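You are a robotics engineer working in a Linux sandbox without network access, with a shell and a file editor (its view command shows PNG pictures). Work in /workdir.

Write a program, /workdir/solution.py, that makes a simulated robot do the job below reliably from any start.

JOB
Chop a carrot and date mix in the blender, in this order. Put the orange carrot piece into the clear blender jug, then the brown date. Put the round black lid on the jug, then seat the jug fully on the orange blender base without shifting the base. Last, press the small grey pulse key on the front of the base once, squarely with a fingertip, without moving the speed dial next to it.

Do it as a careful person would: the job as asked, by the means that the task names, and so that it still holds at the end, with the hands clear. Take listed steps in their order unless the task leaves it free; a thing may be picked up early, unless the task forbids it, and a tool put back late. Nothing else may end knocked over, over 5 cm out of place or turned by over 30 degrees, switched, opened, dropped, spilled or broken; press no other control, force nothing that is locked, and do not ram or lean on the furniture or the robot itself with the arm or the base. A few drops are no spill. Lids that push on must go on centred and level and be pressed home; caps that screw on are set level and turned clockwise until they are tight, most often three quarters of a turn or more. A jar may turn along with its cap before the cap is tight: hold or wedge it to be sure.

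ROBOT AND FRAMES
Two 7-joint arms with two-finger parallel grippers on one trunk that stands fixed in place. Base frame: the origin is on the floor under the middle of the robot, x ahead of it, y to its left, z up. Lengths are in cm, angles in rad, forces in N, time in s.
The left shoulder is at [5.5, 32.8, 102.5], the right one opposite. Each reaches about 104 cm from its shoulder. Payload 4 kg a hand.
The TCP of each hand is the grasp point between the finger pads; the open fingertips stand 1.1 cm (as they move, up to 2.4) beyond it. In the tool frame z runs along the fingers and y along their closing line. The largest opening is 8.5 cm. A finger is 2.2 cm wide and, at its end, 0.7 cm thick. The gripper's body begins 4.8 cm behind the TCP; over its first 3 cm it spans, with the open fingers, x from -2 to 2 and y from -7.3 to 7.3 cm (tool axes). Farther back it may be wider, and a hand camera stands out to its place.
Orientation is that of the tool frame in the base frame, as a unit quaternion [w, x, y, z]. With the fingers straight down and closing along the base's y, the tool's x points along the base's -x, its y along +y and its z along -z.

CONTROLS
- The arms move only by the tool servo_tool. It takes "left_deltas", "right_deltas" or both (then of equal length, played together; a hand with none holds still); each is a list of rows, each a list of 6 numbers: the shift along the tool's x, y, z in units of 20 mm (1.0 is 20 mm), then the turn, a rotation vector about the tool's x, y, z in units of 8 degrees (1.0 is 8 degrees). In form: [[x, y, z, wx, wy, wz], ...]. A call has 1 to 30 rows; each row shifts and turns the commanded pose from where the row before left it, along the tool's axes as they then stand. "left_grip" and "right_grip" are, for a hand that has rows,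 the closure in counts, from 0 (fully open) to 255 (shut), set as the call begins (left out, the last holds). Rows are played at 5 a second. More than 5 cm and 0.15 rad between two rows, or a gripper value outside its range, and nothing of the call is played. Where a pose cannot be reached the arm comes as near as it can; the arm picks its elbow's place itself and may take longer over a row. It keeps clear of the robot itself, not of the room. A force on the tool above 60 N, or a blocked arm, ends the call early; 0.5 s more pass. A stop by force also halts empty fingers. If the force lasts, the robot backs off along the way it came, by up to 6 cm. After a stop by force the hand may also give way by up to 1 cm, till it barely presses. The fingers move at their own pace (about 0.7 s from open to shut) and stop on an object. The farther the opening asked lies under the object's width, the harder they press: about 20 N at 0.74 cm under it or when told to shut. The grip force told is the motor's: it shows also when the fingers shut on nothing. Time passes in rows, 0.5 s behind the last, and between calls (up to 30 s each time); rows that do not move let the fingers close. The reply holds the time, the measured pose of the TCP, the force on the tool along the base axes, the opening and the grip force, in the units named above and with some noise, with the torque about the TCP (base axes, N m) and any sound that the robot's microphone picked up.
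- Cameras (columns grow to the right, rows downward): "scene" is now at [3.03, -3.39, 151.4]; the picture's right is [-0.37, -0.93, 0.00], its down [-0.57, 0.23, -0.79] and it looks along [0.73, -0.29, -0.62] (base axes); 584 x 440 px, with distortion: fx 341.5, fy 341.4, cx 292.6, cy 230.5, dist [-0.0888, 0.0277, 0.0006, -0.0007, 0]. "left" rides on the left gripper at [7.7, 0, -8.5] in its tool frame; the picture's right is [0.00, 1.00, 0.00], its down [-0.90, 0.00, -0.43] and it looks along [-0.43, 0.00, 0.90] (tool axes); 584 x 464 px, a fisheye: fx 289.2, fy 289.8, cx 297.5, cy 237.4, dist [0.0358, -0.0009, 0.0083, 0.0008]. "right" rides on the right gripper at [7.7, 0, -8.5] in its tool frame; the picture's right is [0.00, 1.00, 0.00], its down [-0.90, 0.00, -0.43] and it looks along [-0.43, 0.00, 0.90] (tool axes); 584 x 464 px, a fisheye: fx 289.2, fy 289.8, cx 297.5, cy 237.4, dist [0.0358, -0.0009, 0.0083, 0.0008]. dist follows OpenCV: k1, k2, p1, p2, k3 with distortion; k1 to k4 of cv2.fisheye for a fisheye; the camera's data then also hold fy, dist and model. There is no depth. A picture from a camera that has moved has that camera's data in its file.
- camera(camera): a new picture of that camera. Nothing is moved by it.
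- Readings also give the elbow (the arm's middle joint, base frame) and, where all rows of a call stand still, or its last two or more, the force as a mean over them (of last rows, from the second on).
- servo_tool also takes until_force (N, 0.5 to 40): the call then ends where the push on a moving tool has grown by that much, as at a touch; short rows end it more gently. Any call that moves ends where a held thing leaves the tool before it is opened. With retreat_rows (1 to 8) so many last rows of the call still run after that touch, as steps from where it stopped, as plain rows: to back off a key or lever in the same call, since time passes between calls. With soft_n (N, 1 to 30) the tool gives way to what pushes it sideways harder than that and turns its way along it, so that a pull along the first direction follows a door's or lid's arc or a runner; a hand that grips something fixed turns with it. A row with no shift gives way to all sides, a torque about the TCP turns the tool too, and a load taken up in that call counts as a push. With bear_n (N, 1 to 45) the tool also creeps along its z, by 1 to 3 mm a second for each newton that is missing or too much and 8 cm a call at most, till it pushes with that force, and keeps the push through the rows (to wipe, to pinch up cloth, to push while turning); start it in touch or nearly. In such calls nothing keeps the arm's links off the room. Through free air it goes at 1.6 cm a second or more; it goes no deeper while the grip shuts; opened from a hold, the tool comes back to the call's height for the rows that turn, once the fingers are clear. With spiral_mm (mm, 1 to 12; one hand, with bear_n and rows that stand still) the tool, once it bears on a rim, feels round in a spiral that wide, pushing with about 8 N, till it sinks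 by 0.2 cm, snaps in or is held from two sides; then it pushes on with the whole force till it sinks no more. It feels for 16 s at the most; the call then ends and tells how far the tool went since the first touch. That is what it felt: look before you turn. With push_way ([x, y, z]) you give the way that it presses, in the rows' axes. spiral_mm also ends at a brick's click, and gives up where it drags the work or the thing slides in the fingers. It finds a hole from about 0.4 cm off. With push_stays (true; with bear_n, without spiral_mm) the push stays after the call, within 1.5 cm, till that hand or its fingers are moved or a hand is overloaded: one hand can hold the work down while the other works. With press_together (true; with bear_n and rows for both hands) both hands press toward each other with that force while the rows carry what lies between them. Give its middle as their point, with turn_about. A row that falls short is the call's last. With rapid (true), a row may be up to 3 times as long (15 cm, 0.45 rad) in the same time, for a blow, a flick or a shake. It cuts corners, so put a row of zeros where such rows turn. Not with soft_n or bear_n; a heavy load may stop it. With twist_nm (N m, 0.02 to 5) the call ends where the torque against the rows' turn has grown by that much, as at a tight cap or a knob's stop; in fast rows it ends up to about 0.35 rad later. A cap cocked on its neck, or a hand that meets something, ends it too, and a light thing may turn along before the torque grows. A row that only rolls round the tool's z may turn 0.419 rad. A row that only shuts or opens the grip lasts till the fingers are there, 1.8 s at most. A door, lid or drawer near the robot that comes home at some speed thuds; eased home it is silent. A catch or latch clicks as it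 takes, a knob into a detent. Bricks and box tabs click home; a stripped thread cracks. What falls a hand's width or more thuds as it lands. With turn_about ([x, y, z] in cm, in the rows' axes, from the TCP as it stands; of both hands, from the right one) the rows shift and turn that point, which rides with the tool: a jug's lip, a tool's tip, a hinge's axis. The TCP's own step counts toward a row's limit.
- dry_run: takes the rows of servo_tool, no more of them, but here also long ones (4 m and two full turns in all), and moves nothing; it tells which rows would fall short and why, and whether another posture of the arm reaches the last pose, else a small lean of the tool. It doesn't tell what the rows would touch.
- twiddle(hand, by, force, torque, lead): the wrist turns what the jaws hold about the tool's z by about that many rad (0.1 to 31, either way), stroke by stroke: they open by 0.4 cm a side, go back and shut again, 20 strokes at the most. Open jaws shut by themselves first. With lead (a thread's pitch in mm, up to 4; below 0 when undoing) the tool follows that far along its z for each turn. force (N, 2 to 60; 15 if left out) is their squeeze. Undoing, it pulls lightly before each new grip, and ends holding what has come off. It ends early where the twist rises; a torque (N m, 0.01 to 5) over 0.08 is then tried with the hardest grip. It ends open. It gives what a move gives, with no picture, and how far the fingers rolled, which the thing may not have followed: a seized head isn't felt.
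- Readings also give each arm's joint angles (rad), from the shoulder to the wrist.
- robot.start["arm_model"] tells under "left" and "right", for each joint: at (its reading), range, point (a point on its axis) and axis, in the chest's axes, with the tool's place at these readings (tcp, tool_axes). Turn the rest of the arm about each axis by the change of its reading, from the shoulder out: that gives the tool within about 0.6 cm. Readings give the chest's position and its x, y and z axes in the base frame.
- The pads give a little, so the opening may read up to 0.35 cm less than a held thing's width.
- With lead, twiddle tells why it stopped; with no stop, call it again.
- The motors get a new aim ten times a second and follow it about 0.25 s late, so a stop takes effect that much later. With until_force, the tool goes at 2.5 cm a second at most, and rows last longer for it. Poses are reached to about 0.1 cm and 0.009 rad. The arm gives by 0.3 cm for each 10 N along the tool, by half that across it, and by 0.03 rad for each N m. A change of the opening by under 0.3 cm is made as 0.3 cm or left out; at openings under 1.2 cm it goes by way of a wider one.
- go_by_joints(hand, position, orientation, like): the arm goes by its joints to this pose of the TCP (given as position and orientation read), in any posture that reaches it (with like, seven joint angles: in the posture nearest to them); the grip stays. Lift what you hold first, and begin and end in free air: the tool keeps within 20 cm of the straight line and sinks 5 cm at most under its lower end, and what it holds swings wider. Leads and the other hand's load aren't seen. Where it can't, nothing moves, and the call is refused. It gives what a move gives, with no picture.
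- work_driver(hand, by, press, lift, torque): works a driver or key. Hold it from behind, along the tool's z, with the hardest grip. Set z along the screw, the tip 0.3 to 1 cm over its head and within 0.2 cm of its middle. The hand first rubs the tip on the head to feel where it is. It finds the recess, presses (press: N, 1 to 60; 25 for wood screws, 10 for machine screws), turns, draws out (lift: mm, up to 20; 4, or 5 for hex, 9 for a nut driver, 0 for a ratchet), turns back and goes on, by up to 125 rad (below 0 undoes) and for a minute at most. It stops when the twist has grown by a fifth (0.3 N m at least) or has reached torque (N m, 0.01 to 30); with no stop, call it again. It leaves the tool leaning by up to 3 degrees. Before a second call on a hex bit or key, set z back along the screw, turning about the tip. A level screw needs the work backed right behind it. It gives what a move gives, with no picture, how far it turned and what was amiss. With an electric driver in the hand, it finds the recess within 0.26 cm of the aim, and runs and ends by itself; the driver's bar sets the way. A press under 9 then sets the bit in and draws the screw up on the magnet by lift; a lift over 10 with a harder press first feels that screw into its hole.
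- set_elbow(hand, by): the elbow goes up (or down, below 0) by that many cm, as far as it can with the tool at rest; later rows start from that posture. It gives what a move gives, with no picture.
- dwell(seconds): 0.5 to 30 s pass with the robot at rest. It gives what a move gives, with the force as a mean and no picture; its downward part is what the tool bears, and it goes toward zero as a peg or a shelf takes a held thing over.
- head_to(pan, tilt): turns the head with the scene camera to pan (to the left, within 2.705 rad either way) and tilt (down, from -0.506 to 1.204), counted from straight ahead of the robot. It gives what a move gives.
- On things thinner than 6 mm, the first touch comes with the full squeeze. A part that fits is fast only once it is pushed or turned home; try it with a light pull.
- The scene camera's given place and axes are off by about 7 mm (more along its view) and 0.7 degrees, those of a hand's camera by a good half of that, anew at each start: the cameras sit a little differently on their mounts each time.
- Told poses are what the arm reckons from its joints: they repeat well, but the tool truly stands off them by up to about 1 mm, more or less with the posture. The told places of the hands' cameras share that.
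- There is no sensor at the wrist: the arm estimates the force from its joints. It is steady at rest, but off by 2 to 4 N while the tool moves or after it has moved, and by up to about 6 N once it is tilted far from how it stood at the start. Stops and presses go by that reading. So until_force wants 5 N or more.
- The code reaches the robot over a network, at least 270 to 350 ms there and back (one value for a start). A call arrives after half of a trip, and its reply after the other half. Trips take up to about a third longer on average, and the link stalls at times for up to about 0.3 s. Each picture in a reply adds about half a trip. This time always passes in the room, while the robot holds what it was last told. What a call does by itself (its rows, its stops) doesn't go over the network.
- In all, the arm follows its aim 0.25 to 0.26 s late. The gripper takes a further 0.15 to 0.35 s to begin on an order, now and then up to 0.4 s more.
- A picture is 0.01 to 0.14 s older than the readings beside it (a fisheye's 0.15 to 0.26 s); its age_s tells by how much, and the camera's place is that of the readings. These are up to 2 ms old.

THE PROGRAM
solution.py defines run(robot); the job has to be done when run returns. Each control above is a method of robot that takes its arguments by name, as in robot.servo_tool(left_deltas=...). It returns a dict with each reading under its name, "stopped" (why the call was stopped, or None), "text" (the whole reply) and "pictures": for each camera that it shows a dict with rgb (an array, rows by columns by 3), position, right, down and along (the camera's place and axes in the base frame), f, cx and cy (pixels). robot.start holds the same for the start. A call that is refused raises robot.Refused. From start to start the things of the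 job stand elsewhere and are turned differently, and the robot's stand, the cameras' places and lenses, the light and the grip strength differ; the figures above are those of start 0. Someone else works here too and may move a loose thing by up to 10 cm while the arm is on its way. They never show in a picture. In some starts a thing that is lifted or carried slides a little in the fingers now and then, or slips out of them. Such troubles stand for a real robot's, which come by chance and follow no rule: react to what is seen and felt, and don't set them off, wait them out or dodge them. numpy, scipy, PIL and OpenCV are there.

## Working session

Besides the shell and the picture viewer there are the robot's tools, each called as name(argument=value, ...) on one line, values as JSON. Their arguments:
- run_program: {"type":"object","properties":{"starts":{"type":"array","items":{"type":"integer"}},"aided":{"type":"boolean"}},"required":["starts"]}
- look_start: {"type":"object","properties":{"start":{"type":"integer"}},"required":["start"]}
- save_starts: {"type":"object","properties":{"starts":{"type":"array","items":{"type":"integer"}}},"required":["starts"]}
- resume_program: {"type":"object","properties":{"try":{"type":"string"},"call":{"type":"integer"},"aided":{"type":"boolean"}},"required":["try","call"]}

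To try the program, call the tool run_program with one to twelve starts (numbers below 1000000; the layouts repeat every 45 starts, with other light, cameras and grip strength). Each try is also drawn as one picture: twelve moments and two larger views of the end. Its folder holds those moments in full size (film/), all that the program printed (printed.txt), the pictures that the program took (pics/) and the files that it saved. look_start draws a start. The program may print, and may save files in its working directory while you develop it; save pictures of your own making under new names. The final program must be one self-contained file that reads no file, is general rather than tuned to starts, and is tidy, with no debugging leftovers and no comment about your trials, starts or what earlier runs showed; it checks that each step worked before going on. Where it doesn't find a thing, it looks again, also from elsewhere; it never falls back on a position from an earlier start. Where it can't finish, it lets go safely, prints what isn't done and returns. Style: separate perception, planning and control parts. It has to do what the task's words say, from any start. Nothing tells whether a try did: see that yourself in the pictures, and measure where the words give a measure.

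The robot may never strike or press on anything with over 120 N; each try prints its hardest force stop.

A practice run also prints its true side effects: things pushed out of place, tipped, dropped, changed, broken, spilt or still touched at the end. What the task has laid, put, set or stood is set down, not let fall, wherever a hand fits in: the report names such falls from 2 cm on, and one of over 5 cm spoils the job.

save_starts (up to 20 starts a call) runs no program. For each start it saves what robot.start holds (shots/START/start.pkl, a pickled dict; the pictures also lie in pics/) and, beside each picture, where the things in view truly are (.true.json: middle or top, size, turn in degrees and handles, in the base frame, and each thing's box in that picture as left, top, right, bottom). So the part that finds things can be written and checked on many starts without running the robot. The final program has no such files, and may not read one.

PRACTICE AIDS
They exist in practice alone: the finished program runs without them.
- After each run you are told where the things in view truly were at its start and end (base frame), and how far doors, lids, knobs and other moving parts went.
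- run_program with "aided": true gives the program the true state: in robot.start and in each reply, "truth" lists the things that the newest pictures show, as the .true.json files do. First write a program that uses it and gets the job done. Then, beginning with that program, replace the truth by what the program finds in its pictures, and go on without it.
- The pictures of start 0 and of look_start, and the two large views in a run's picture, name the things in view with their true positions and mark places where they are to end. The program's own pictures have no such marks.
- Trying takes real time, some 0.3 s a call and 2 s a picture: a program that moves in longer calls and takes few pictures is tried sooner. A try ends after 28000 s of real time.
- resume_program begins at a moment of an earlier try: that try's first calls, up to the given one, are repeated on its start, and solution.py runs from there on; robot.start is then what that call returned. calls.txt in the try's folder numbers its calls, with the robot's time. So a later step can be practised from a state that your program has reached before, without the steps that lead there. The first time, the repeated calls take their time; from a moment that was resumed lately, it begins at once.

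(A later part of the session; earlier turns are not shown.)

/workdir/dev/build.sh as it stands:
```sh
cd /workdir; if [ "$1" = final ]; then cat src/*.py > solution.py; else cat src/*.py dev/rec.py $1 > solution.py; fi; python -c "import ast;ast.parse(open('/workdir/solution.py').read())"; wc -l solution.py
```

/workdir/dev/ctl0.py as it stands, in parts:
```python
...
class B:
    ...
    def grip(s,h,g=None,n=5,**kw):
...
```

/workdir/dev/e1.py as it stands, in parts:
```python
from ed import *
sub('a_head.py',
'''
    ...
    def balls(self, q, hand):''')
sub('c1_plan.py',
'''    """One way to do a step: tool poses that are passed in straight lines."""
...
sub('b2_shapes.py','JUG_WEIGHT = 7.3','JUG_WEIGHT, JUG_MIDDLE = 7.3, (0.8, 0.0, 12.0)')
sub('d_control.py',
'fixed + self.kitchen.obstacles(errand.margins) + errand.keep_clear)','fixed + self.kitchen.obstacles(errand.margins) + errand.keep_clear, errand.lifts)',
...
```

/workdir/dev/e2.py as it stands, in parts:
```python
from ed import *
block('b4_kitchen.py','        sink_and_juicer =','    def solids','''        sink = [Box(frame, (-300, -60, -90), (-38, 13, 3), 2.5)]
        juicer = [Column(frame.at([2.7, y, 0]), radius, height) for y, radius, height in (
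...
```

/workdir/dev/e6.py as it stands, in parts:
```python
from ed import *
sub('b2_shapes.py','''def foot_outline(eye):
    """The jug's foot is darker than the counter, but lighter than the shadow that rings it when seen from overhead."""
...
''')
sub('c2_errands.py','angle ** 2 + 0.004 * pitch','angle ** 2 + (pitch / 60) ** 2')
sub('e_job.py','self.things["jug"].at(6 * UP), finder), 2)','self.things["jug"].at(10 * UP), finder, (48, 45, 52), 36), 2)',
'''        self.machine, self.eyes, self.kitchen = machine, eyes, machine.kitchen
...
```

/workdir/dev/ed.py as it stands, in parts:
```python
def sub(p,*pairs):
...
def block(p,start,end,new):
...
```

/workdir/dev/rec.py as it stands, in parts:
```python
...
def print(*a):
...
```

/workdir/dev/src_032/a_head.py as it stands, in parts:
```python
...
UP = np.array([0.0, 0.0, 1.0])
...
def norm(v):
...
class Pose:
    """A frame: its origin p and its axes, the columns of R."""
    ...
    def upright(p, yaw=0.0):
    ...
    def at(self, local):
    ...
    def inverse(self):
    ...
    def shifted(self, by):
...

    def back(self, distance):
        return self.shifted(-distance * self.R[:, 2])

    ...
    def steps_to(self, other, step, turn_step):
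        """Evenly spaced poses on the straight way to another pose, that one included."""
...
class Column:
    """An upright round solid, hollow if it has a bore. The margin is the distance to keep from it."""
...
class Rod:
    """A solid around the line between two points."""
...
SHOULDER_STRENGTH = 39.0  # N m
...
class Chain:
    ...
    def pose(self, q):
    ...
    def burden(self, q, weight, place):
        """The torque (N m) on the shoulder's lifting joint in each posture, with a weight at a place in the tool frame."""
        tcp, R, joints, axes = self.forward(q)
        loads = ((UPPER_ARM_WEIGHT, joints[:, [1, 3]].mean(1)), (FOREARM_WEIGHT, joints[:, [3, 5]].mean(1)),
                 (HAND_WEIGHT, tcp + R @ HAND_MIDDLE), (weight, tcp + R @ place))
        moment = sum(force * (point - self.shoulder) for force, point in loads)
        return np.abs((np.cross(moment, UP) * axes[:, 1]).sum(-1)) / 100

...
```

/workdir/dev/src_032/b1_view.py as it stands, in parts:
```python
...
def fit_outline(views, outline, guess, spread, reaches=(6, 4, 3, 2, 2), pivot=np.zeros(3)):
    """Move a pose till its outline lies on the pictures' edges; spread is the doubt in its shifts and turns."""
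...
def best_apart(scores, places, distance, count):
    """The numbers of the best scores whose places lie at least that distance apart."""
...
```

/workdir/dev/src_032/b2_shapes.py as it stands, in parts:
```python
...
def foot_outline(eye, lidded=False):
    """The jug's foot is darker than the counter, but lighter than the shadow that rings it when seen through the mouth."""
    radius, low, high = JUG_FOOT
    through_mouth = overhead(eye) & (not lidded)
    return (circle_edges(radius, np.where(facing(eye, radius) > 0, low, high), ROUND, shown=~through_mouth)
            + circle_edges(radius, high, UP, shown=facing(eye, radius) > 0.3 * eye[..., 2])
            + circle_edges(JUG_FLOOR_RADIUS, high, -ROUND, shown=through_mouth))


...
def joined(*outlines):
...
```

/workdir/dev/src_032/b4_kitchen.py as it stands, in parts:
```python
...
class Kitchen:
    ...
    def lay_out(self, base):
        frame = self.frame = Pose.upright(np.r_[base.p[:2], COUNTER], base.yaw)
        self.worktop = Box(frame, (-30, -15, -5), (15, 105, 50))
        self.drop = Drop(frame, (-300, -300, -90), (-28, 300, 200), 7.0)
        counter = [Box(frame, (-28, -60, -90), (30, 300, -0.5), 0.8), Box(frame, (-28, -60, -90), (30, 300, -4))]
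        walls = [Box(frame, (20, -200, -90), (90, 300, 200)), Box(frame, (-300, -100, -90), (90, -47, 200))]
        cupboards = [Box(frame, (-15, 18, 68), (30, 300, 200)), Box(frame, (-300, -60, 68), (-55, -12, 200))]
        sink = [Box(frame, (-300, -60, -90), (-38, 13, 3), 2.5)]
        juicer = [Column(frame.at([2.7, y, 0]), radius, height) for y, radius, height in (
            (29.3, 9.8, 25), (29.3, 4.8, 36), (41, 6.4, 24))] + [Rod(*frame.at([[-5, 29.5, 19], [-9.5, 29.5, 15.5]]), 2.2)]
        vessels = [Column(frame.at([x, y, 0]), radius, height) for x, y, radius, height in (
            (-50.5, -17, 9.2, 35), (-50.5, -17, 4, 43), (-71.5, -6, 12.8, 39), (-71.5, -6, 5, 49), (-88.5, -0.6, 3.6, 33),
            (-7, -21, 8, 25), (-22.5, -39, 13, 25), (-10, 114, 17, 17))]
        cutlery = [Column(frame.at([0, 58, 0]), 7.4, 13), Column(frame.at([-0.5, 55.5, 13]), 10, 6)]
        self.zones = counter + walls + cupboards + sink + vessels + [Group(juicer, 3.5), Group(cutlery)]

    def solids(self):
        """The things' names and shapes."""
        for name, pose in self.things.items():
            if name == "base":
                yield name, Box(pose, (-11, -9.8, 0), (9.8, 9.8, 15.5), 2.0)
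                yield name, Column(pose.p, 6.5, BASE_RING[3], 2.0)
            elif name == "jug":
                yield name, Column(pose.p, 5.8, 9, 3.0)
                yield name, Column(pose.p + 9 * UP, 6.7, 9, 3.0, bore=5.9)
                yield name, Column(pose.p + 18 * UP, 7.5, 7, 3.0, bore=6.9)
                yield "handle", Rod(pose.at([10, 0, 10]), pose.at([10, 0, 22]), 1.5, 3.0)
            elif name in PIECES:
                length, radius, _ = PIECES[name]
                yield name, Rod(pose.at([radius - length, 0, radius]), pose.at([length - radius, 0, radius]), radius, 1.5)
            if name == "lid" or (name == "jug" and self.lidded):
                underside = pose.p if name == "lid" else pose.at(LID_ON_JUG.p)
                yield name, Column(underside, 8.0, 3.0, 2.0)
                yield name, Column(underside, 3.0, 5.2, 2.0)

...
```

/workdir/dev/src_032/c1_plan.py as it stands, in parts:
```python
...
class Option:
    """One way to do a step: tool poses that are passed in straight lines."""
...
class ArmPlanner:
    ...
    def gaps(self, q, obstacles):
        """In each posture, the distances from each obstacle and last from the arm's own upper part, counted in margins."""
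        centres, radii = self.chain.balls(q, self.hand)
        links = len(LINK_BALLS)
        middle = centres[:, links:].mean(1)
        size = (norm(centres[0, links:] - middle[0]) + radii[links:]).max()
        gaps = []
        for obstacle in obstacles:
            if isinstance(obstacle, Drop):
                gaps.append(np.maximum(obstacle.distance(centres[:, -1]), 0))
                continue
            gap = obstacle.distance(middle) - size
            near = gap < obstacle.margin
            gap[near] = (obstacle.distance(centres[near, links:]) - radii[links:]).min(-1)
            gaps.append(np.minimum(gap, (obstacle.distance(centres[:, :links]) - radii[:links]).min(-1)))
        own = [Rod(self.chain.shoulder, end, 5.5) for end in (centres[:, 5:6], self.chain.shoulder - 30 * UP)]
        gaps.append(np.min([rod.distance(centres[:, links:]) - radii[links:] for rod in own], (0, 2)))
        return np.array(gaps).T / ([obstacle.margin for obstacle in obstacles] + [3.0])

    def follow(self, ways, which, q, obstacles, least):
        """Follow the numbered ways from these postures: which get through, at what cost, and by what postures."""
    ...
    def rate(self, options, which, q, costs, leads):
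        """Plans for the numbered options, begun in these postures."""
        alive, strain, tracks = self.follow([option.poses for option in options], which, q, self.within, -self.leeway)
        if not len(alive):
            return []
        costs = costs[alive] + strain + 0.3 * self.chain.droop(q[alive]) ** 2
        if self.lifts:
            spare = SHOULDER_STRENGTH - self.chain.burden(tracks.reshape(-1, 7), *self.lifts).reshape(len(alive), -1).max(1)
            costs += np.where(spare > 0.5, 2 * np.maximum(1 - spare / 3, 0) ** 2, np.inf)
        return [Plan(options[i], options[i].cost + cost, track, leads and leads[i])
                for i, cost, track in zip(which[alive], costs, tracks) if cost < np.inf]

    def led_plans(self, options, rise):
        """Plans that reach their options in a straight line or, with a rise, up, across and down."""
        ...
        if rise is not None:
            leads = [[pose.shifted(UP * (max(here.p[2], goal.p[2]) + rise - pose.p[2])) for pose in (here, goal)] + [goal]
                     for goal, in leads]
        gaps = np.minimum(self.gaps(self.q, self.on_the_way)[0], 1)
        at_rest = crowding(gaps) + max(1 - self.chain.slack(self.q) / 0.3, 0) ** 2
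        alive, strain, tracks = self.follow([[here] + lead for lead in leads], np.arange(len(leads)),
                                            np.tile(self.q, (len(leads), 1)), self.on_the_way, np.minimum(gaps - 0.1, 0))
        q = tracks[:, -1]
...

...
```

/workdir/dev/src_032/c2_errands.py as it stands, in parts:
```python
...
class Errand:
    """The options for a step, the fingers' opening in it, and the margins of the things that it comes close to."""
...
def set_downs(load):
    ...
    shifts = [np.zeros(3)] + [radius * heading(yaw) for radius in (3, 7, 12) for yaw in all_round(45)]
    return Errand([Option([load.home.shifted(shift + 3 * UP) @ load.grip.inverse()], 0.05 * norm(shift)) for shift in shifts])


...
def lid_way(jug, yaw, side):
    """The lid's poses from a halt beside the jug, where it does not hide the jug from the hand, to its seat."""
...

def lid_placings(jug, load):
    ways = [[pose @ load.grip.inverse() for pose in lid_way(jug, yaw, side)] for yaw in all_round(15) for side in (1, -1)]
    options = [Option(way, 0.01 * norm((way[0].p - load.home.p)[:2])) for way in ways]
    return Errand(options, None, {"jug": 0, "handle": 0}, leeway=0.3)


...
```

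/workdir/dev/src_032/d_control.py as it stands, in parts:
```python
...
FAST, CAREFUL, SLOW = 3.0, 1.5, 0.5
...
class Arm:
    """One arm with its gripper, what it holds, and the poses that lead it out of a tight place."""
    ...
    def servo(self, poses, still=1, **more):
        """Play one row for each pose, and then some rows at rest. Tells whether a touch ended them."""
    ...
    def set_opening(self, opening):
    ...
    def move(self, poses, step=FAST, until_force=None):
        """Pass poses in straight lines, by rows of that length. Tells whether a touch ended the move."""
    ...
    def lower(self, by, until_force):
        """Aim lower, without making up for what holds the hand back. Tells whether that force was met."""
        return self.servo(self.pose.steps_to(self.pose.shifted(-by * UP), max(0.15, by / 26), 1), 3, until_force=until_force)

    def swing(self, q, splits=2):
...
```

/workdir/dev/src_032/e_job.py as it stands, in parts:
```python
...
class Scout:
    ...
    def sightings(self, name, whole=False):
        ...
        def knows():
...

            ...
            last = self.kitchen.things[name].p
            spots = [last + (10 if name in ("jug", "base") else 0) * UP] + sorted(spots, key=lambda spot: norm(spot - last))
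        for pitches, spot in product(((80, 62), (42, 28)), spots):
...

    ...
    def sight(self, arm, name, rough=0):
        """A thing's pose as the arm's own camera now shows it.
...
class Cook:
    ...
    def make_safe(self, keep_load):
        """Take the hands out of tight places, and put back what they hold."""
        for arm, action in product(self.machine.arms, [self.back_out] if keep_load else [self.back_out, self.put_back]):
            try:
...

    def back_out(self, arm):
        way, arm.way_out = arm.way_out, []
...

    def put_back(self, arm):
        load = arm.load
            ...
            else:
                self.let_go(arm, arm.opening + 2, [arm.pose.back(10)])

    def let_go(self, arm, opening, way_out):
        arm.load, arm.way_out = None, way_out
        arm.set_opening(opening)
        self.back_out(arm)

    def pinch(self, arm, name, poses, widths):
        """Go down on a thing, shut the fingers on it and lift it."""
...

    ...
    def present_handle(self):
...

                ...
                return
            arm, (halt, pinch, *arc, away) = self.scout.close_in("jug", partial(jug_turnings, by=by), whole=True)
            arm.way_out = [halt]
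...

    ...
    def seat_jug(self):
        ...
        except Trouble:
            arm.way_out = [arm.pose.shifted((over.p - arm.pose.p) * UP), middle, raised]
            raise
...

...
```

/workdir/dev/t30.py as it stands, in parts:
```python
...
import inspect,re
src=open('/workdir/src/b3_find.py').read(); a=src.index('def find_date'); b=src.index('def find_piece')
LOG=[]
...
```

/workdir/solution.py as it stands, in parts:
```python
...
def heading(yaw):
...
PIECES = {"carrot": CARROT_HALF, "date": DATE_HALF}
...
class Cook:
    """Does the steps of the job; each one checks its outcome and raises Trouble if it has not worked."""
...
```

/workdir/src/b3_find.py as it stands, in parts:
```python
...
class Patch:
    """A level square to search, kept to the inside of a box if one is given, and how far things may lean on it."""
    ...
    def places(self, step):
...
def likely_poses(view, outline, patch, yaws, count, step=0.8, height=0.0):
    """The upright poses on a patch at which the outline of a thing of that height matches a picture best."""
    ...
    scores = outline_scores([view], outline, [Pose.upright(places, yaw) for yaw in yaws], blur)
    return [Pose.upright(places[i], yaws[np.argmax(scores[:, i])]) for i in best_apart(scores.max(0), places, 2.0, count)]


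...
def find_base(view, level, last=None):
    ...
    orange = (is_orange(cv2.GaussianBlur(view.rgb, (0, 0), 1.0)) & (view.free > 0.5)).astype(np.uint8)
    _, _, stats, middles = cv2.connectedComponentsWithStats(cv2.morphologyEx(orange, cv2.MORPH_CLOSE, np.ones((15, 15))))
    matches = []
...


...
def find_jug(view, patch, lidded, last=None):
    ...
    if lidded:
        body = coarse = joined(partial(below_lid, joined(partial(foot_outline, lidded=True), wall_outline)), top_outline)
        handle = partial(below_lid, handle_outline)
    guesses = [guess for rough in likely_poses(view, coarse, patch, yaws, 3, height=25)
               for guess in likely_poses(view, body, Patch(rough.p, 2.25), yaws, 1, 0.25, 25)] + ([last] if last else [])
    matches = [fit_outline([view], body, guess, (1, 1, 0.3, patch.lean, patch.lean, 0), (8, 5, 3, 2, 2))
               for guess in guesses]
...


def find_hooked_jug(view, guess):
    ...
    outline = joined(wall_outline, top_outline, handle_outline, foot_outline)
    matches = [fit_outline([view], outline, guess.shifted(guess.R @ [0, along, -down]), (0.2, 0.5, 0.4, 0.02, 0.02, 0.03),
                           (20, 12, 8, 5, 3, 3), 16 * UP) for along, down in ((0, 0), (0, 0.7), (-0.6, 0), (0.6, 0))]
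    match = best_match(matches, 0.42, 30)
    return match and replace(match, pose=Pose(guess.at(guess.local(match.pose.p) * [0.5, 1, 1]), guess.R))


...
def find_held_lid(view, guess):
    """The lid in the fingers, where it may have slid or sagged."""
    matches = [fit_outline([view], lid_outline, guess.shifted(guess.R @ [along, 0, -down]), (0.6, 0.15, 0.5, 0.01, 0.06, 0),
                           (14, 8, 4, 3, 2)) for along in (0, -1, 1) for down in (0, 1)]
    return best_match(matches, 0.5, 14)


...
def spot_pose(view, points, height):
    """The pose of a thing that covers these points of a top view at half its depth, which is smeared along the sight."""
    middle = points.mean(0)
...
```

```bash
cd /workdir/dev && cat > /tmp/e3.py <<'EOF'
from ed import *
sub('a_head.py',"""The torque (N m) on the shoulder's lifting joint in each posture, with a weight at a place in the tool frame.""",
"""The torque (N m) on the shoulder's lifting joint in each posture, with a weight at a place on the tool.""")
sub('b2_shapes.py',"The jug's foot is darker than the counter, but lighter than the shadow that rings it when seen through the mouth.",
"The jug's foot is darker than the counter; seen through the mouth, it is lighter than the shadow around it.")
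sub('b3_find.py',
'''    return [Pose.upright(places[i], yaws[np.argmax(scores[:, i])]) for i in best_apart(scores.max(0), places, 2.0, count)]''',
'''    return [Pose.upright(places[i], yaws[np.argmax(scores[:, i])])
            for i in best_apart(scores.max(0), places, 2.0, count)]''',
'''    _, _, stats, middles = cv2.connectedComponentsWithStats(cv2.morphologyEx(orange, cv2.MORPH_CLOSE, np.ones((15, 15))))''',
'''    orange = cv2.morphologyEx(orange, cv2.MORPH_CLOSE, np.ones((15, 15)))
    _, _, stats, middles = cv2.connectedComponentsWithStats(orange)''',
'''        body = coarse = joined(partial(below_lid, joined(partial(foot_outline, lidded=True), wall_outline)), top_outline)''',
'''        sides = joined(partial(foot_outline, lidded=True), wall_outline)
        body = coarse = joined(partial(below_lid, sides), top_outline)''',
'''               for guess in likely_poses(view, body, Patch(rough.p, 2.25), yaws, 1, 0.25, 25)] + ([last] if last else [])''',
'''               for guess in likely_poses(view, body, Patch(rough.p, 2.25), yaws, 1, 0.25, 25)]
    guesses += [last] if last else []''',
'''    matches = [fit_outline([view], outline, guess.shifted(guess.R @ [0, along, -down]), (0.2, 0.5, 0.4, 0.02, 0.02, 0.03),
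                           (20, 12, 8, 5, 3, 3), 16 * UP) for along, down in ((0, 0), (0, 0.7), (-0.6, 0), (0.6, 0))]''',
'''    matches = [fit_outline([view], outline, guess.shifted(guess.R @ [0, along, -down]),
                           (0.2, 0.5, 0.4, 0.02, 0.02, 0.03), (20, 12, 8, 5, 3, 3), 16 * UP)
               for along, down in ((0, 0), (0, 0.7), (-0.6, 0), (0.6, 0))]''',
'''    matches = [fit_outline([view], lid_outline, guess.shifted(guess.R @ [along, 0, -down]), (0.6, 0.15, 0.5, 0.01, 0.06, 0),
                           (14, 8, 4, 3, 2)) for along in (0, -1, 1) for down in (0, 1)]''',
'''    matches = [fit_outline([view], lid_outline, guess.shifted(guess.R @ [along, 0, -down]),
                           (0.6, 0.15, 0.5, 0.01, 0.06, 0), (14, 8, 4, 3, 2))
               for along in (0, -1, 1) for down in (0, 1)]''',
"The pose of a thing that covers these points of a top view at half its depth, which is smeared along the sight.",
"The pose of a thing that covers these points of a top view at its middle's height, smeared along the sight.")
block('b4_kitchen.py','        juicer = [Column','        cutlery = [','''        juicer = [Column(frame.at([2.7, y, 0]), radius, height)
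                  for y, radius, height in ((29.3, 9.8, 25), (29.3, 4.8, 36), (41, 6.4, 24))]
        juicer += [Rod(*frame.at([[-5, 29.5, 19], [-9.5, 29.5, 15.5]]), 2.2)]
        vessels = [Column(frame.at([x, y, 0]), radius, height) for x, y, radius, height in (
            (-50.5, -17, 9.2, 35), (-50.5, -17, 4, 43), (-71.5, -6, 12.8, 39), (-71.5, -6, 5, 49),
            (-88.5, -0.6, 3.6, 33), (-7, -21, 8, 25), (-22.5, -39, 13, 25), (-10, 114, 17, 17))]
''')
sub('b4_kitchen.py','''                yield name, Rod(pose.at([radius - length, 0, radius]), pose.at([length - radius, 0, radius]), radius, 1.5)''',
'''                yield name, Rod(*pose.at([[radius - length, 0, radius], [length - radius, 0, radius]]), radius, 1.5)''')
sub('c1_plan.py',"In each posture, the distances from each obstacle and last from the arm's own upper part, counted in margins.",
"Each posture's distances from each obstacle and, last, from the arm's own upper part, counted in margins.",
'''            spare = SHOULDER_STRENGTH - self.chain.burden(tracks.reshape(-1, 7), *self.lifts).reshape(len(alive), -1).max(1)''',
'''            burdens = self.chain.burden(tracks.reshape(-1, 7), *self.lifts).reshape(len(alive), -1)
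            spare = SHOULDER_STRENGTH - burdens.max(1)''',
'''            leads = [[pose.shifted(UP * (max(here.p[2], goal.p[2]) + rise - pose.p[2])) for pose in (here, goal)] + [goal]
                     for goal, in leads]''','''            leads = [[pose.at_height(max(here.p[2], goal.p[2]) + rise) for pose in (here, goal)] + [goal]
                     for goal, in leads]''',
'''        alive, strain, tracks = self.follow([[here] + lead for lead in leads], np.arange(len(leads)),
                                            np.tile(self.q, (len(leads), 1)), self.on_the_way, np.minimum(gaps - 0.1, 0))''',
'''        ways, q = [[here] + lead for lead in leads], np.tile(self.q, (len(leads), 1))
        alive, strain, tracks = self.follow(ways, np.arange(len(ways)), q, self.on_the_way, np.minimum(gaps - 0.1, 0))''')
sub('a_head.py','''    def back(self, distance):''','''    def at_height(self, height):
        return Pose(np.r_[self.p[:2], height], self.R)

    def back(self, distance):''')
sub('c2_errands.py','''    return Errand([Option([load.home.shifted(shift + 3 * UP) @ load.grip.inverse()], 0.05 * norm(shift)) for shift in shifts])''',
'''    over = load.home.shifted(3 * UP) @ load.grip.inverse()
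    return Errand([Option([over.shifted(shift)], 0.05 * norm(shift)) for shift in shifts])''',
'''def lid_placings(jug, load):
    ways = [[pose @ load.grip.inverse() for pose in lid_way(jug, yaw, side)] for yaw in all_round(15) for side in (1, -1)]''',
'''def lid_placings(jug, load):
    """Take the held lid from a halt beside the jug to its seat."""
    ways = [[pose @ load.grip.inverse() for pose in lid_way(jug, yaw, side)]
            for yaw in all_round(15) for side in (1, -1)]''')
sub('d_control.py','''        return self.servo(self.pose.steps_to(self.pose.shifted(-by * UP), max(0.15, by / 26), 1), 3, until_force=until_force)
''','''        way = self.pose.steps_to(self.pose.shifted(-by * UP), max(0.15, by / 26), 1)
        return self.servo(way, still=3, until_force=until_force)

    def back_out(self):
        way, self.way_out = self.way_out, []
        if way:
            self.move(way, CAREFUL)

    def let_go(self, opening, way_out):
        self.load, self.way_out = None, way_out
        self.set_opening(opening)
        self.back_out()
''')
block('e_job.py','    def back_out','    def put_back','')
block('e_job.py','    def let_go','    def pinch(','')
sub('e_job.py','''            spots = [last + (10 if name in ("jug", "base") else 0) * UP] + sorted(spots, key=lambda spot: norm(spot - last))''',
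'''            spots.sort(key=lambda spot: norm(spot - last))
            spots.insert(0, last + (10 if name in ("jug", "base") else 0) * UP)''',
'[self.back_out] if keep_load else [self.back_out, self.put_back]','[Arm.back_out] if keep_load else [Arm.back_out, self.put_back]',
'(halt, pinch, *arc, away)','(halt, pinch, *arc, _)',
'arm.pose.shifted((over.p - arm.pose.p) * UP)','arm.pose.at_height(over.p[2])')
p='/workdir/src/e_job.py'; s=open(p).read().replace('self.back_out(arm)','arm.back_out()').replace('self.let_go(arm, ','arm.let_go('); open(p,'w').write(s)
EOF
./py /tmp/e3.py; cd ..; awk 'length>120{print FILENAME": "FNR": "$0}' src/*.py; diff -r dev/src_032 src | grep -c '^[<>]'; sh dev/mall.sh >/dev/null; python dev/msum.py; cat dev/mall.sh dev/msum.py
```

```text
118
done 45
cd /workdir/dev; (./py mock.py $(seq 0 2 44) > o0.txt 2>&1 & ./py mock.py $(seq 1 2 43) > o1.txt 2>&1; wait); cat o0.txt o1.txt | tr -d "'" | sed ':a;N;$!ba;s/\n     / /g; s/servo: [0-9]*, //g; s/, pics: [0-9]*//g'
import sys,re
t=open('/workdir/dev/o0.txt').read()+open('/workdir/dev/o1.txt').read()
print('done',t.count('Done.'))
for b in re.findall(r'.*?gap \(.*?\) \[.*?\]\n',t,re.S):
    g=re.search(r'gap \((\S+),',b); w=re.findall(r'\[([\d., ]+)\]\s*$',b)
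    if 'Trouble' in b or float(g[1])<0.8 or max(map(float,w[0].split(',')))>4: print(re.sub(r'\s+',' ',re.sub(r'\{.*?\}','',b))[:330])
if 'Traceback' in t: print(t[t.index('Traceback'):][:2500])
```

```bash
cd /workdir && cat > dev/x5.py <<'EOF'


# fault injection
_done = set(); _rng = np.random.default_rng()
def _once(k):
    if k in _done: return False
    _done.add(k); print('INJECT', k); return True
_sv = Arm.servo
def _servo(self, poses, still=1, **more):
    l = self.load
    r = _sv(self, poses, still, **more)
    if l and l.name in PIECES and _once('drop ' + l.name):
        _sv(self, [], 5, **{self.side + '_grip': 100}); _sv(self, [], 7, **{self.side + '_grip': 255})
    return r
Arm.servo = _servo
_lj = Cook.lower_jug
def _lower(self, arm, seat):
    if _once('seat off'):
        d = 0.85 * heading(_rng.uniform(0, 7)); print(d); seat = seat.shifted(d)
    return _lj(self, arm, seat)
Cook.lower_jug = _lower
EOF
sh dev/build.sh dev/x5.py
```

```text
2264 solution.py
```

run_program(starts=[137,88,106,1055,26,6], aided=true)

```text
start 137: the program ran to its end; ended at 532 s after 205 calls; force stops 0; side effects: none; picture: runs/033_start137/film.png
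truly, at the start (base frame, cm): carrot piece middle [29.8, 51.0, 86.3], turned -133.0 degrees; blender jar middle [65.9, 19.0, 97.5], turned -178.0 degrees; date middle [43.2, 47.0, 85.8], turned -154.0 degrees; blender lid middle [49.5, 36.1, 87.5], turned -133.0 degrees; blender jar mouth top [65.8, 21.2, 109.9], turned -178.0 degrees; blender drive top [94.1, 21.0, 101.5], turned -43.0 degrees; blender speed dial middle [84.9, 14.3, 95.7], turned to 0.0 degrees (shut 0.0, open 100.0); 10 litre water bottle middle [72.5, -27.7, 108.0], turned -133.0 degrees; 20 litre water bottle middle [50.2, -35.7, 111.0], turned -133.0 degrees; steel table spoon middle [47.7, 56.3, 94.1], turned 48.0 degrees; steel table spoon middle [46.6, 62.4, 94.1], turned -24.0 degrees; cutlery basket middle [51.3, 60.2, 91.5], turned -133.0 degrees; steel table spoon middle [56.4, 61.3, 94.0], turned -169.0 degrees; deep plastic bowl middle [62.1, -58.2, 115.4], turned -133.0 degrees; dish liquid bottle middle [34.3, -44.2, 102.9], turned -103.0 degrees; centrifugal juicer middle [70.0, 44.1, 102.9], turned -43.0 degrees
truly, at the end (base frame, cm): carrot piece middle [94.5, 18.9, 107.0], turned 11.0 degrees; blender jar middle [95.2, 18.6, 114.6], turned 179.0 degrees; blender lid middle [97.6, 20.2, 128.3], turned -125.0 degrees; blender jar mouth top [97.3, 20.4, 126.9], turned 179.0 degrees; blender pulse key middle [89.9, 10.6, 96.4], slid to -0.0 (shut 0.0, open 0.4); blender speed dial middle [84.9, 14.3, 95.7], turned to 0.0 degrees (shut 0.0, open 100.0); blender beater middle [93.8, 21.1, 105.3], turned to 19.8 degrees (shut 0.0, open 360.0); blender middle [94.0, 21.0, 93.9], turned -43.0 degrees; juicer switch middle [72.4, 34.1, 91.5], turned to -0.0 degrees (shut 0.0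, open 44.0); small pail middle [104.8, 1.7, 103.0], turned -133.0 degrees; milk powder tin middle [104.8, 1.7, 90.7], turned -83.0 degrees; 20 litre water bottle middle [50.2, -35.7, 111.0], turned -133.0 degrees; centrifugal juicer middle [70.0, 44.1, 102.9], turned -43.0 degrees; blender plug middle [115.5, 28.1, 102.0], turned -43.0 degrees; 10 litre water bottle middle [72.5, -27.7, 108.0], turned -133.0 degrees; dish liquid bottle middle [34.3, -44.2, 102.9], turned -103.0 degrees
truly, parts that move: blender speed dial turns from 0 (shut) to 100 (open) degrees: 0 at the start, 0 to 0 on the way, 0 at the end; juicer switch turns from 0 (shut) to 44 (open) degrees: -0 at the start, -0 to -0 on the way, -0 at the end; blender beater turns from 0 (shut) to 360 (open) degrees: -0 at the start, -0 to 19.8 on the way, 19.8 at the end; blender pulse key slides from 0 (shut) to 4 (open) mm: -0 at the start, -0 to -0 on the way, -0 at the end
INJECT drop carrot
Trouble: the carrot slipped out of the fingers.
INJECT drop date
Trouble: the date slipped out of the fingers.
Trouble: the fingers missed the date.
Trouble: the fingers missed the date.
INJECT seat off
[-0.46  0.71  0.  ]
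Trouble: the jug does not lie right in the hand.
Trouble: neither arm finds room for it.
Trouble: neither arm finds room for it.
Trouble: neither arm finds room for it.
Not done: seat the jug on the base; press the pulse key; take the hand away.
t 531 real 1114 cpu 92 pics 62

start 88: the program ran to its end; ended at 247 s after 89 calls; force stops 0; side effects: none; picture: runs/033_start88/film.png
truly, at the start (base frame, cm): carrot piece middle [60.6, 9.5, 86.3], turned -178.0 degrees; blender jar middle [63.2, -38.7, 97.5], turned 137.0 degrees; date middle [79.6, 13.5, 85.8], turned 160.0 degrees; blender lid middle [63.9, -15.0, 87.5], turned -178.0 degrees; blender jar mouth top [64.7, -37.0, 109.9], turned 137.0 degrees; blender drive top [84.5, -57.3, 101.5], turned -88.0 degrees; blender speed dial middle [73.3, -55.5, 95.7], turned to 0.0 degrees (shut 0.0, open 100.0); blender beater middle [64.7, -37.0, 88.0], turned to -0.0 degrees (shut 0.0, open 360.0); faceted water tumbler middle [70.6, 48.0, 93.8], turned -178.0 degrees; 20 litre water bottle middle [13.3, -66.0, 111.0], turned -178.0 degrees; 10 litre water bottle middle [34.7, -76.2, 108.0], turned -178.0 degrees
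truly, at the end (base frame, cm): carrot piece middle [63.0, -39.0, 88.5], turned 52.0 degrees; blender jar middle [63.2, -38.7, 97.5], turned 137.0 degrees; date middle [85.2, 20.9, 85.5], turned -166.0 degrees; blender lid middle [63.9, -15.0, 87.5], turned -178.0 degrees; blender jar mouth top [64.7, -37.0, 109.9], turned 137.0 degrees; blender drive top [84.5, -57.3, 101.5], turned -88.0 degrees; blender pulse key middle [74.2, -61.7, 96.4], slid to -0.0 (shut 0.0, open 0.4); blender speed dial middle [73.3, -55.5, 95.7], turned to 0.0 degrees (shut 0.0, open 100.0); steel table spoon middle [80.5, 5.6, 94.1], turned -70.0 degrees; steel table spoon middle [86.4, 3.9, 94.0], turned -142.0 degrees; cutlery basket middle [82.3, 0.7, 91.5], turned -178.0 degrees; steel table spoon middle [76.9, 0.5, 94.1], turned 2.0 degrees; faceted water tumbler middle [79.4, 43.2, 93.8], turned -178.0 degrees; steel table spoon middle [86.6, -2.2, 94.0], turned 146.0 degrees; steel table spoon middle [80.9, -4.4, 94.1], turned 74.0 degrees; faceted water tumbler middle [70.6, 48.0, 93.8], turned -178.0 degrees
truly, parts that move: blender speed dial turns from 0 (shut) to 100 (open) degrees: 0 at the start, 0 to 0 on the way, 0 at the end; blender beater turns from 0 (shut) to 360 (open) degrees: -0 at the start, -0 to 24.4 on the way, 24.4 at the end; juicer switch turns from 0 (shut) to 44 (open) degrees: -0 at the start, -0 to -0 on the way, -0 at the end; tin low cupboard door turns from 0 (shut) to 100 (open) degrees: 0 at the start, 0 to 0 on the way, 0 at the end; blender pulse key slides from 0 (shut) to 4 (open) mm: -0 at the start, -0 to -0 on the way, -0 at the end
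INJECT drop carrot
Trouble: the carrot slipped out of the fingers.
INJECT drop date
Trouble: the date slipped out of the fingers.
Trouble: the fingers missed the date.
Trouble: the fingers missed the date.
Trouble: the fingers missed the date.
Trouble: the fingers missed the date.
Not done: put the date into the jug; put the lid on; seat the jug on the base; press the pulse key; take the hand away.
t 246 real 504 cpu 44 pics 22

start 106: the program ran to its end; ended at 405 s after 164 calls; force stops 0; side effects: none; picture: runs/033_start106/film.png
truly, at the start (base frame, cm): carrot piece middle [61.8, -1.4, 86.3], turned 174.0 degrees; blender jar middle [57.5, -49.5, 97.5], turned 129.0 degrees; date middle [61.8, -8.2, 85.8], turned -177.0 degrees; blender lid middle [61.5, -26.2, 87.5], turned 174.0 degrees; blender pulse key middle [65.0, -73.8, 96.4], slid to -0.0 (shut 0.0, open 0.4); blender beater middle [59.2, -48.1, 88.0], turned to -0.0 degrees (shut 0.0, open 360.0); juicer switch middle [73.5, -45.7, 91.5], turned to -0.0 degrees (shut 0.0, open 44.0); faceted water tumbler middle [77.2, 35.2, 93.8], turned 174.0 degrees
truly, at the end (base frame, cm): carrot piece middle [77.7, -72.0, 105.0], turned 160.0 degrees; blender jar middle [73.6, -71.4, 114.0], turned 110.0 degrees; date middle [71.9, -69.6, 104.2], turned -108.0 degrees; blender lid middle [75.8, -70.6, 127.8], turned 146.0 degrees; blender drive top [75.9, -70.9, 101.5], turned -96.0 degrees; blender pulse key middle [65.1, -73.8, 96.4], slid to -0.0 (shut 0.0, open 0.4); blender speed dial middle [65.1, -67.6, 95.7], turned to 0.0 degrees (shut 0.0, open 100.0); blender beater middle [75.7, -70.7, 104.5], turned to -31.7 degrees (shut 0.0, open 360.0); small pail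 middle [66.7, -91.1, 103.0], turned 174.0 degrees; 10 litre water bottle middle [23.9, -82.5, 108.0], turned 174.0 degrees; blender middle [75.8, -70.9, 93.9], turned -96.0 degrees; milk powder tin middle [66.7, -91.1, 90.7], turned -136.0 degrees; faceted water tumbler middle [77.2, 35.2, 93.8], turned 174.0 degrees
truly, parts that move: blender pulse key slides from 0 (shut) to 4 (open) mm: -0 at the start, -0 to 4 on the way, -0 at the end; blender beater turns from 0 (shut) to 360 (open) degrees: -0 at the start, -36.1 to -0 on the way, -31.7 at the end; juicer switch turns from 0 (shut) to 44 (open) degrees: -0 at the start, -0 to -0 on the way, -0 at the end; blender speed dial turns from 0 (shut) to 100 (open) degrees: 0 at the start, 0 to 0 on the way, 0 at the end; tin low cupboard door turns from 0 (shut) to 100 (open) degrees: 0 at the start, 0 to 0 on the way, 0 at the end
INJECT drop carrot
Trouble: the carrot slipped out of the fingers.
INJECT drop date
Trouble: the date slipped out of the fingers.
INJECT seat off
[-0.44 -0.72  0.  ]
Done.
t 404 real 871 cpu 47 pics 40

start 1055: the program ran to its end; ended at 382 s after 148 calls; force stops 0; side effects: none; picture: runs/033_start1055/film.png
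truly, at the start (base frame, cm): carrot piece middle [54.8, 13.2, 86.3], turned -174.0 degrees; blender jar middle [60.4, -34.8, 97.5], turned 141.0 degrees; date middle [62.9, 6.2, 85.8], turned -140.0 degrees; blender lid middle [59.6, -11.1, 87.5], turned -174.0 degrees; blender jar mouth top [61.8, -33.0, 109.9], turned 141.0 degrees; blender drive top [82.8, -52.0, 101.5], turned -84.0 degrees; blender speed dial middle [71.5, -51.0, 95.7], turned to 0.0 degrees (shut 0.0, open 100.0); blender beater middle [61.8, -33.0, 88.0], turned to -0.0 degrees (shut 0.0, open 360.0); faceted water tumbler middle [62.4, 52.1, 93.8], turned -174.0 degrees; 20 litre water bottle middle [12.3, -65.2, 111.0], turned -174.0 degrees; faceted water tumbler middle [71.5, 47.9, 93.8], turned -174.0 degrees; 10 litre water bottle middle [34.3, -74.0, 108.0], turned -174.0 degrees; faceted water tumbler middle [63.7, 62.1, 93.8], turned -174.0 degrees; juicer switch middle [75.3, -27.8, 91.5], turned to -0.0 degrees (shut 0.0, open 44.0)
truly, at the end (base frame, cm): carrot piece middle [85.2, -50.1, 105.7], turned 42.0 degrees; blender jar middle [81.8, -53.9, 114.0], turned 145.0 degrees; date middle [82.7, -48.2, 104.5], turned 28.0 degrees; blender lid middle [83.1, -52.1, 127.9], turned 175.0 degrees; blender drive top [82.8, -52.0, 101.5], turned -84.0 degrees; blender pulse key middle [72.8, -57.1, 96.4], slid to -0.0 (shut 0.0, open 0.4); blender speed dial middle [71.5, -51.0, 95.7], turned to 0.0 degrees (shut 0.0, open 100.0); blender beater middle [83.1, -52.0, 104.5], turned to 5416.9 degrees (shut 0.0, open 360.0); juicer switch middle [75.3, -27.8, 91.5], turned to -0.0 degrees (shut 0.0, open 44.0); faceted water tumbler middle [62.4, 52.1, 93.8], turned -174.0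 degrees; blender middle [82.7, -52.0, 93.9], turned -84.0 degrees; centrifugal juicer middle [80.2, -18.8, 102.9], turned -84.0 degrees; faceted water tumbler middle [71.5, 47.9, 93.8], turned -174.0 degrees; faceted water tumbler middle [63.7, 62.1, 93.8], turned -174.0 degrees; small pail middle [78.0, -73.6, 103.0], turned -174.0 degrees
truly, parts that move: blender speed dial turns from 0 (shut) to 100 (open) degrees: 0 at the start, 0 to 0 on the way, 0 at the end; blender beater turns from 0 (shut) to 360 (open) degrees: -0 at the start, -3.6 to 5417.1 on the way, 5416.9 at the end; juicer switch turns from 0 (shut) to 44 (open) degrees: -0 at the start, -0 to -0 on the way, -0 at the end; tin low cupboard door turns from 0 (shut) to 100 (open) degrees: 0 at the start, 0 to 0 on the way, 0 at the end; blender pulse key slides from 0 (shut) to 4 (open) mm: -0 at the start, -0 to 4 on the way, -0 at the end
INJECT drop carrot
Trouble: the carrot slipped out of the fingers.
INJECT drop date
Trouble: the date slipped out of the fingers.
INJECT seat off
[-0.08  0.85  0.  ]
Done.
t 381 real 837 cpu 53 pics 38

start 26: the program ran to its end; ended at 213 s after 59 calls; force stops 0; side effects: none; picture: runs/033_start26/film.png
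truly, at the start (base frame, cm): carrot piece middle [51.1, -37.5, 86.3], turned 139.0 degrees; blender jar middle [20.1, -74.5, 97.5], turned 94.0 degrees; date middle [58.2, -43.9, 85.8], turned -136.0 degrees; blender lid middle [36.8, -57.7, 87.5], turned 139.0 degrees; blender jar mouth top [22.4, -74.3, 109.9], turned 94.0 degrees; blender drive top [23.0, -102.6, 101.5], turned -131.0 degrees; blender speed dial middle [16.0, -93.7, 95.7], turned to 0.0 degrees (shut 0.0, open 100.0); steel table spoon middle [56.9, -55.3, 94.1], turned -41.0 degrees; steel table spoon middle [63.0, -53.9, 94.1], turned -113.0 degrees; steel table spoon middle [56.5, -61.5, 94.1], turned 31.0 degrees; steel table spoon middle [66.1, -59.2, 94.0], turned 175.0 degrees; cutlery basket middle [61.0, -58.8, 91.5], turned 139.0 degrees; steel table spoon middle [62.1, -63.8, 94.0], turned 103.0 degrees; faceted water tumbler middle [87.8, -25.8, 93.8], turned 139.0 degrees; faceted water tumbler middle [84.7, -16.3, 93.8], turned 139.0 degrees
truly, at the end (base frame, cm): carrot piece middle [20.3, -72.5, 88.5], turned 132.0 degrees; blender jar middle [20.1, -74.5, 97.5], turned 94.0 degrees; date middle [51.7, -50.3, 85.3], turned -67.0 degrees; blender lid middle [36.8, -57.7, 87.5], turned 139.0 degrees; steel table spoon middle [56.9, -55.3, 94.1], turned -41.0 degrees; steel table spoon middle [63.0, -53.9, 94.1], turned -113.0 degrees; steel table spoon middle [56.5, -61.5, 94.1], turned 31.0 degrees; steel table spoon middle [66.1, -59.2, 94.0], turned 175.0 degrees; cutlery basket middle [61.0, -58.8, 91.5], turned 139.0 degrees; steel table spoon middle [62.1, -63.8, 94.0], turned 103.0 degrees; faceted water tumbler middle [87.8, -25.8, 93.8], turned 139.0 degrees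; faceted water tumbler middle [84.7, -16.3, 93.8], turned 139.0 degrees
truly, parts that move: blender speed dial turns from 0 (shut) to 100 (open) degrees: 0 at the start, 0 to 0 on the way, 0 at the end; tin low cupboard door turns from 0 (shut) to 100 (open) degrees: 0 at the start, 0 to 0 on the way, 0 at the end; juicer switch turns from 0 (shut) to 44 (open) degrees: -0 at the start, -0 to -0 on the way, -0 at the end; blender beater turns from 0 (shut) to 360 (open) degrees: -0 at the start, -35.6 to -0 on the way, -35.6 at the end; blender pulse key slides from 0 (shut) to 4 (open) mm: -0 at the start, -0 to -0 on the way, -0 at the end
INJECT drop carrot
Trouble: the carrot slipped out of the fingers.
INJECT drop date
Trouble: the date slipped out of the fingers.
Trouble: the fingers missed the date.
Trouble: the fingers missed the date.
Trouble: neither arm finds room for it.
Trouble: neither arm finds room for it.
Not done: put the date into the jug; put the lid on; seat the jug on the base; press the pulse key; take the hand away.
t 212 real 516 cpu 94 pics 15

start 6: the program ran to its end; ended at 371 s after 143 calls; force stops 0; side effects: none; picture: runs/033_start6/film.png
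truly, at the start (base frame, cm): carrot piece middle [32.3, 48.1, 86.3], turned -133.0 degrees; blender jar middle [68.0, 15.5, 97.5], turned -178.0 degrees; date middle [30.4, 54.5, 85.8], turned 67.0 degrees; blender lid middle [51.9, 32.9, 87.5], turned -133.0 degrees; blender jar mouth top [67.9, 17.8, 109.9], turned -178.0 degrees; blender drive top [96.2, 17.2, 101.5], turned -43.0 degrees; blender speed dial middle [87.0, 10.6, 95.7], turned to 0.0 degrees (shut 0.0, open 100.0); 20 litre water bottle middle [51.5, -38.9, 111.0], turned -133.0 degrees; dish liquid bottle middle [35.5, -47.2, 102.9], turned -103.0 degrees; steel table spoon middle [50.3, 53.1, 94.1], turned 47.0 degrees; steel table spoon middle [49.3, 59.2, 94.1], turned -25.0 degrees; cutlery basket middle [54.0, 57.0, 91.5], turned -133.0 degrees; steel table spoon middle [59.1, 58.0, 94.0], turned -169.0 degrees; steel table spoon middle [54.7, 62.1, 94.0], turned -97.0 degrees; 10 litre water bottle middle [73.9, -31.2, 108.0], turned -133.0 degrees; centrifugal juicer middle [72.5, 40.6, 102.9], turned -43.0 degrees
truly, at the end (base frame, cm): carrot piece middle [96.6, 20.1, 105.0], turned -106.0 degrees; blender jar middle [94.5, 15.6, 114.0], turned 148.0 degrees; date middle [97.6, 15.0, 104.0], turned -4.0 degrees; blender lid middle [95.7, 17.5, 127.8], turned -158.0 degrees; blender jar mouth top [95.8, 17.5, 126.5], turned 148.0 degrees; blender drive top [96.2, 17.2, 101.5], turned -43.0 degrees; blender pulse key middle [91.9, 6.8, 96.4], slid to -0.0 (shut 0.0, open 0.4); blender speed dial middle [87.0, 10.6, 95.7], turned to 0.0 degrees (shut 0.0, open 100.0); blender beater middle [95.8, 17.5, 104.5], turned to 35.8 degrees (shut 0.0, open 360.0); 10 litre water bottle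 middle [73.9, -31.2, 108.0], turned -133.0 degrees; juicer switch middle [74.7, 30.6, 91.5], turned to -0.0 degrees (shut 0.0, open 44.0); centrifugal juicer middle [72.5, 40.6, 102.9], turned -43.0 degrees; blender middle [96.2, 17.1, 93.9], turned -43.0 degrees; small pail middle [106.7, -2.3, 103.0], turned -133.0 degrees; 20 litre water bottle middle [51.5, -38.9, 111.0], turned -133.0 degrees; centrifugal juicer plug middle [78.5, 61.0, 114.0], turned -43.0 degrees
truly, parts that move: blender speed dial turns from 0 (shut) to 100 (open) degrees: 0 at the start, 0 to 0 on the way, 0 at the end; tin low cupboard door turns from 0 (shut) to 100 (open) degrees: 0 at the start, 0 to 0 on the way, 0 at the end; juicer switch turns from 0 (shut) to 44 (open) degrees: -0 at the start, -0 to -0 on the way, -0 at the end; blender beater turns from 0 (shut) to 360 (open) degrees: -0 at the start, -0 to 42.1 on the way, 35.8 at the end; blender pulse key slides from 0 (shut) to 4 (open) mm: -0 at the start, -0 to 4 on the way, -0 at the end
INJECT drop carrot
Trouble: the carrot slipped out of the fingers.
INJECT drop date
Trouble: the date slipped out of the fingers.
INJECT seat off
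[ 0.74 -0.41  0.  ]
Done.
t 370 real 829 cpu 44 pics 34
```

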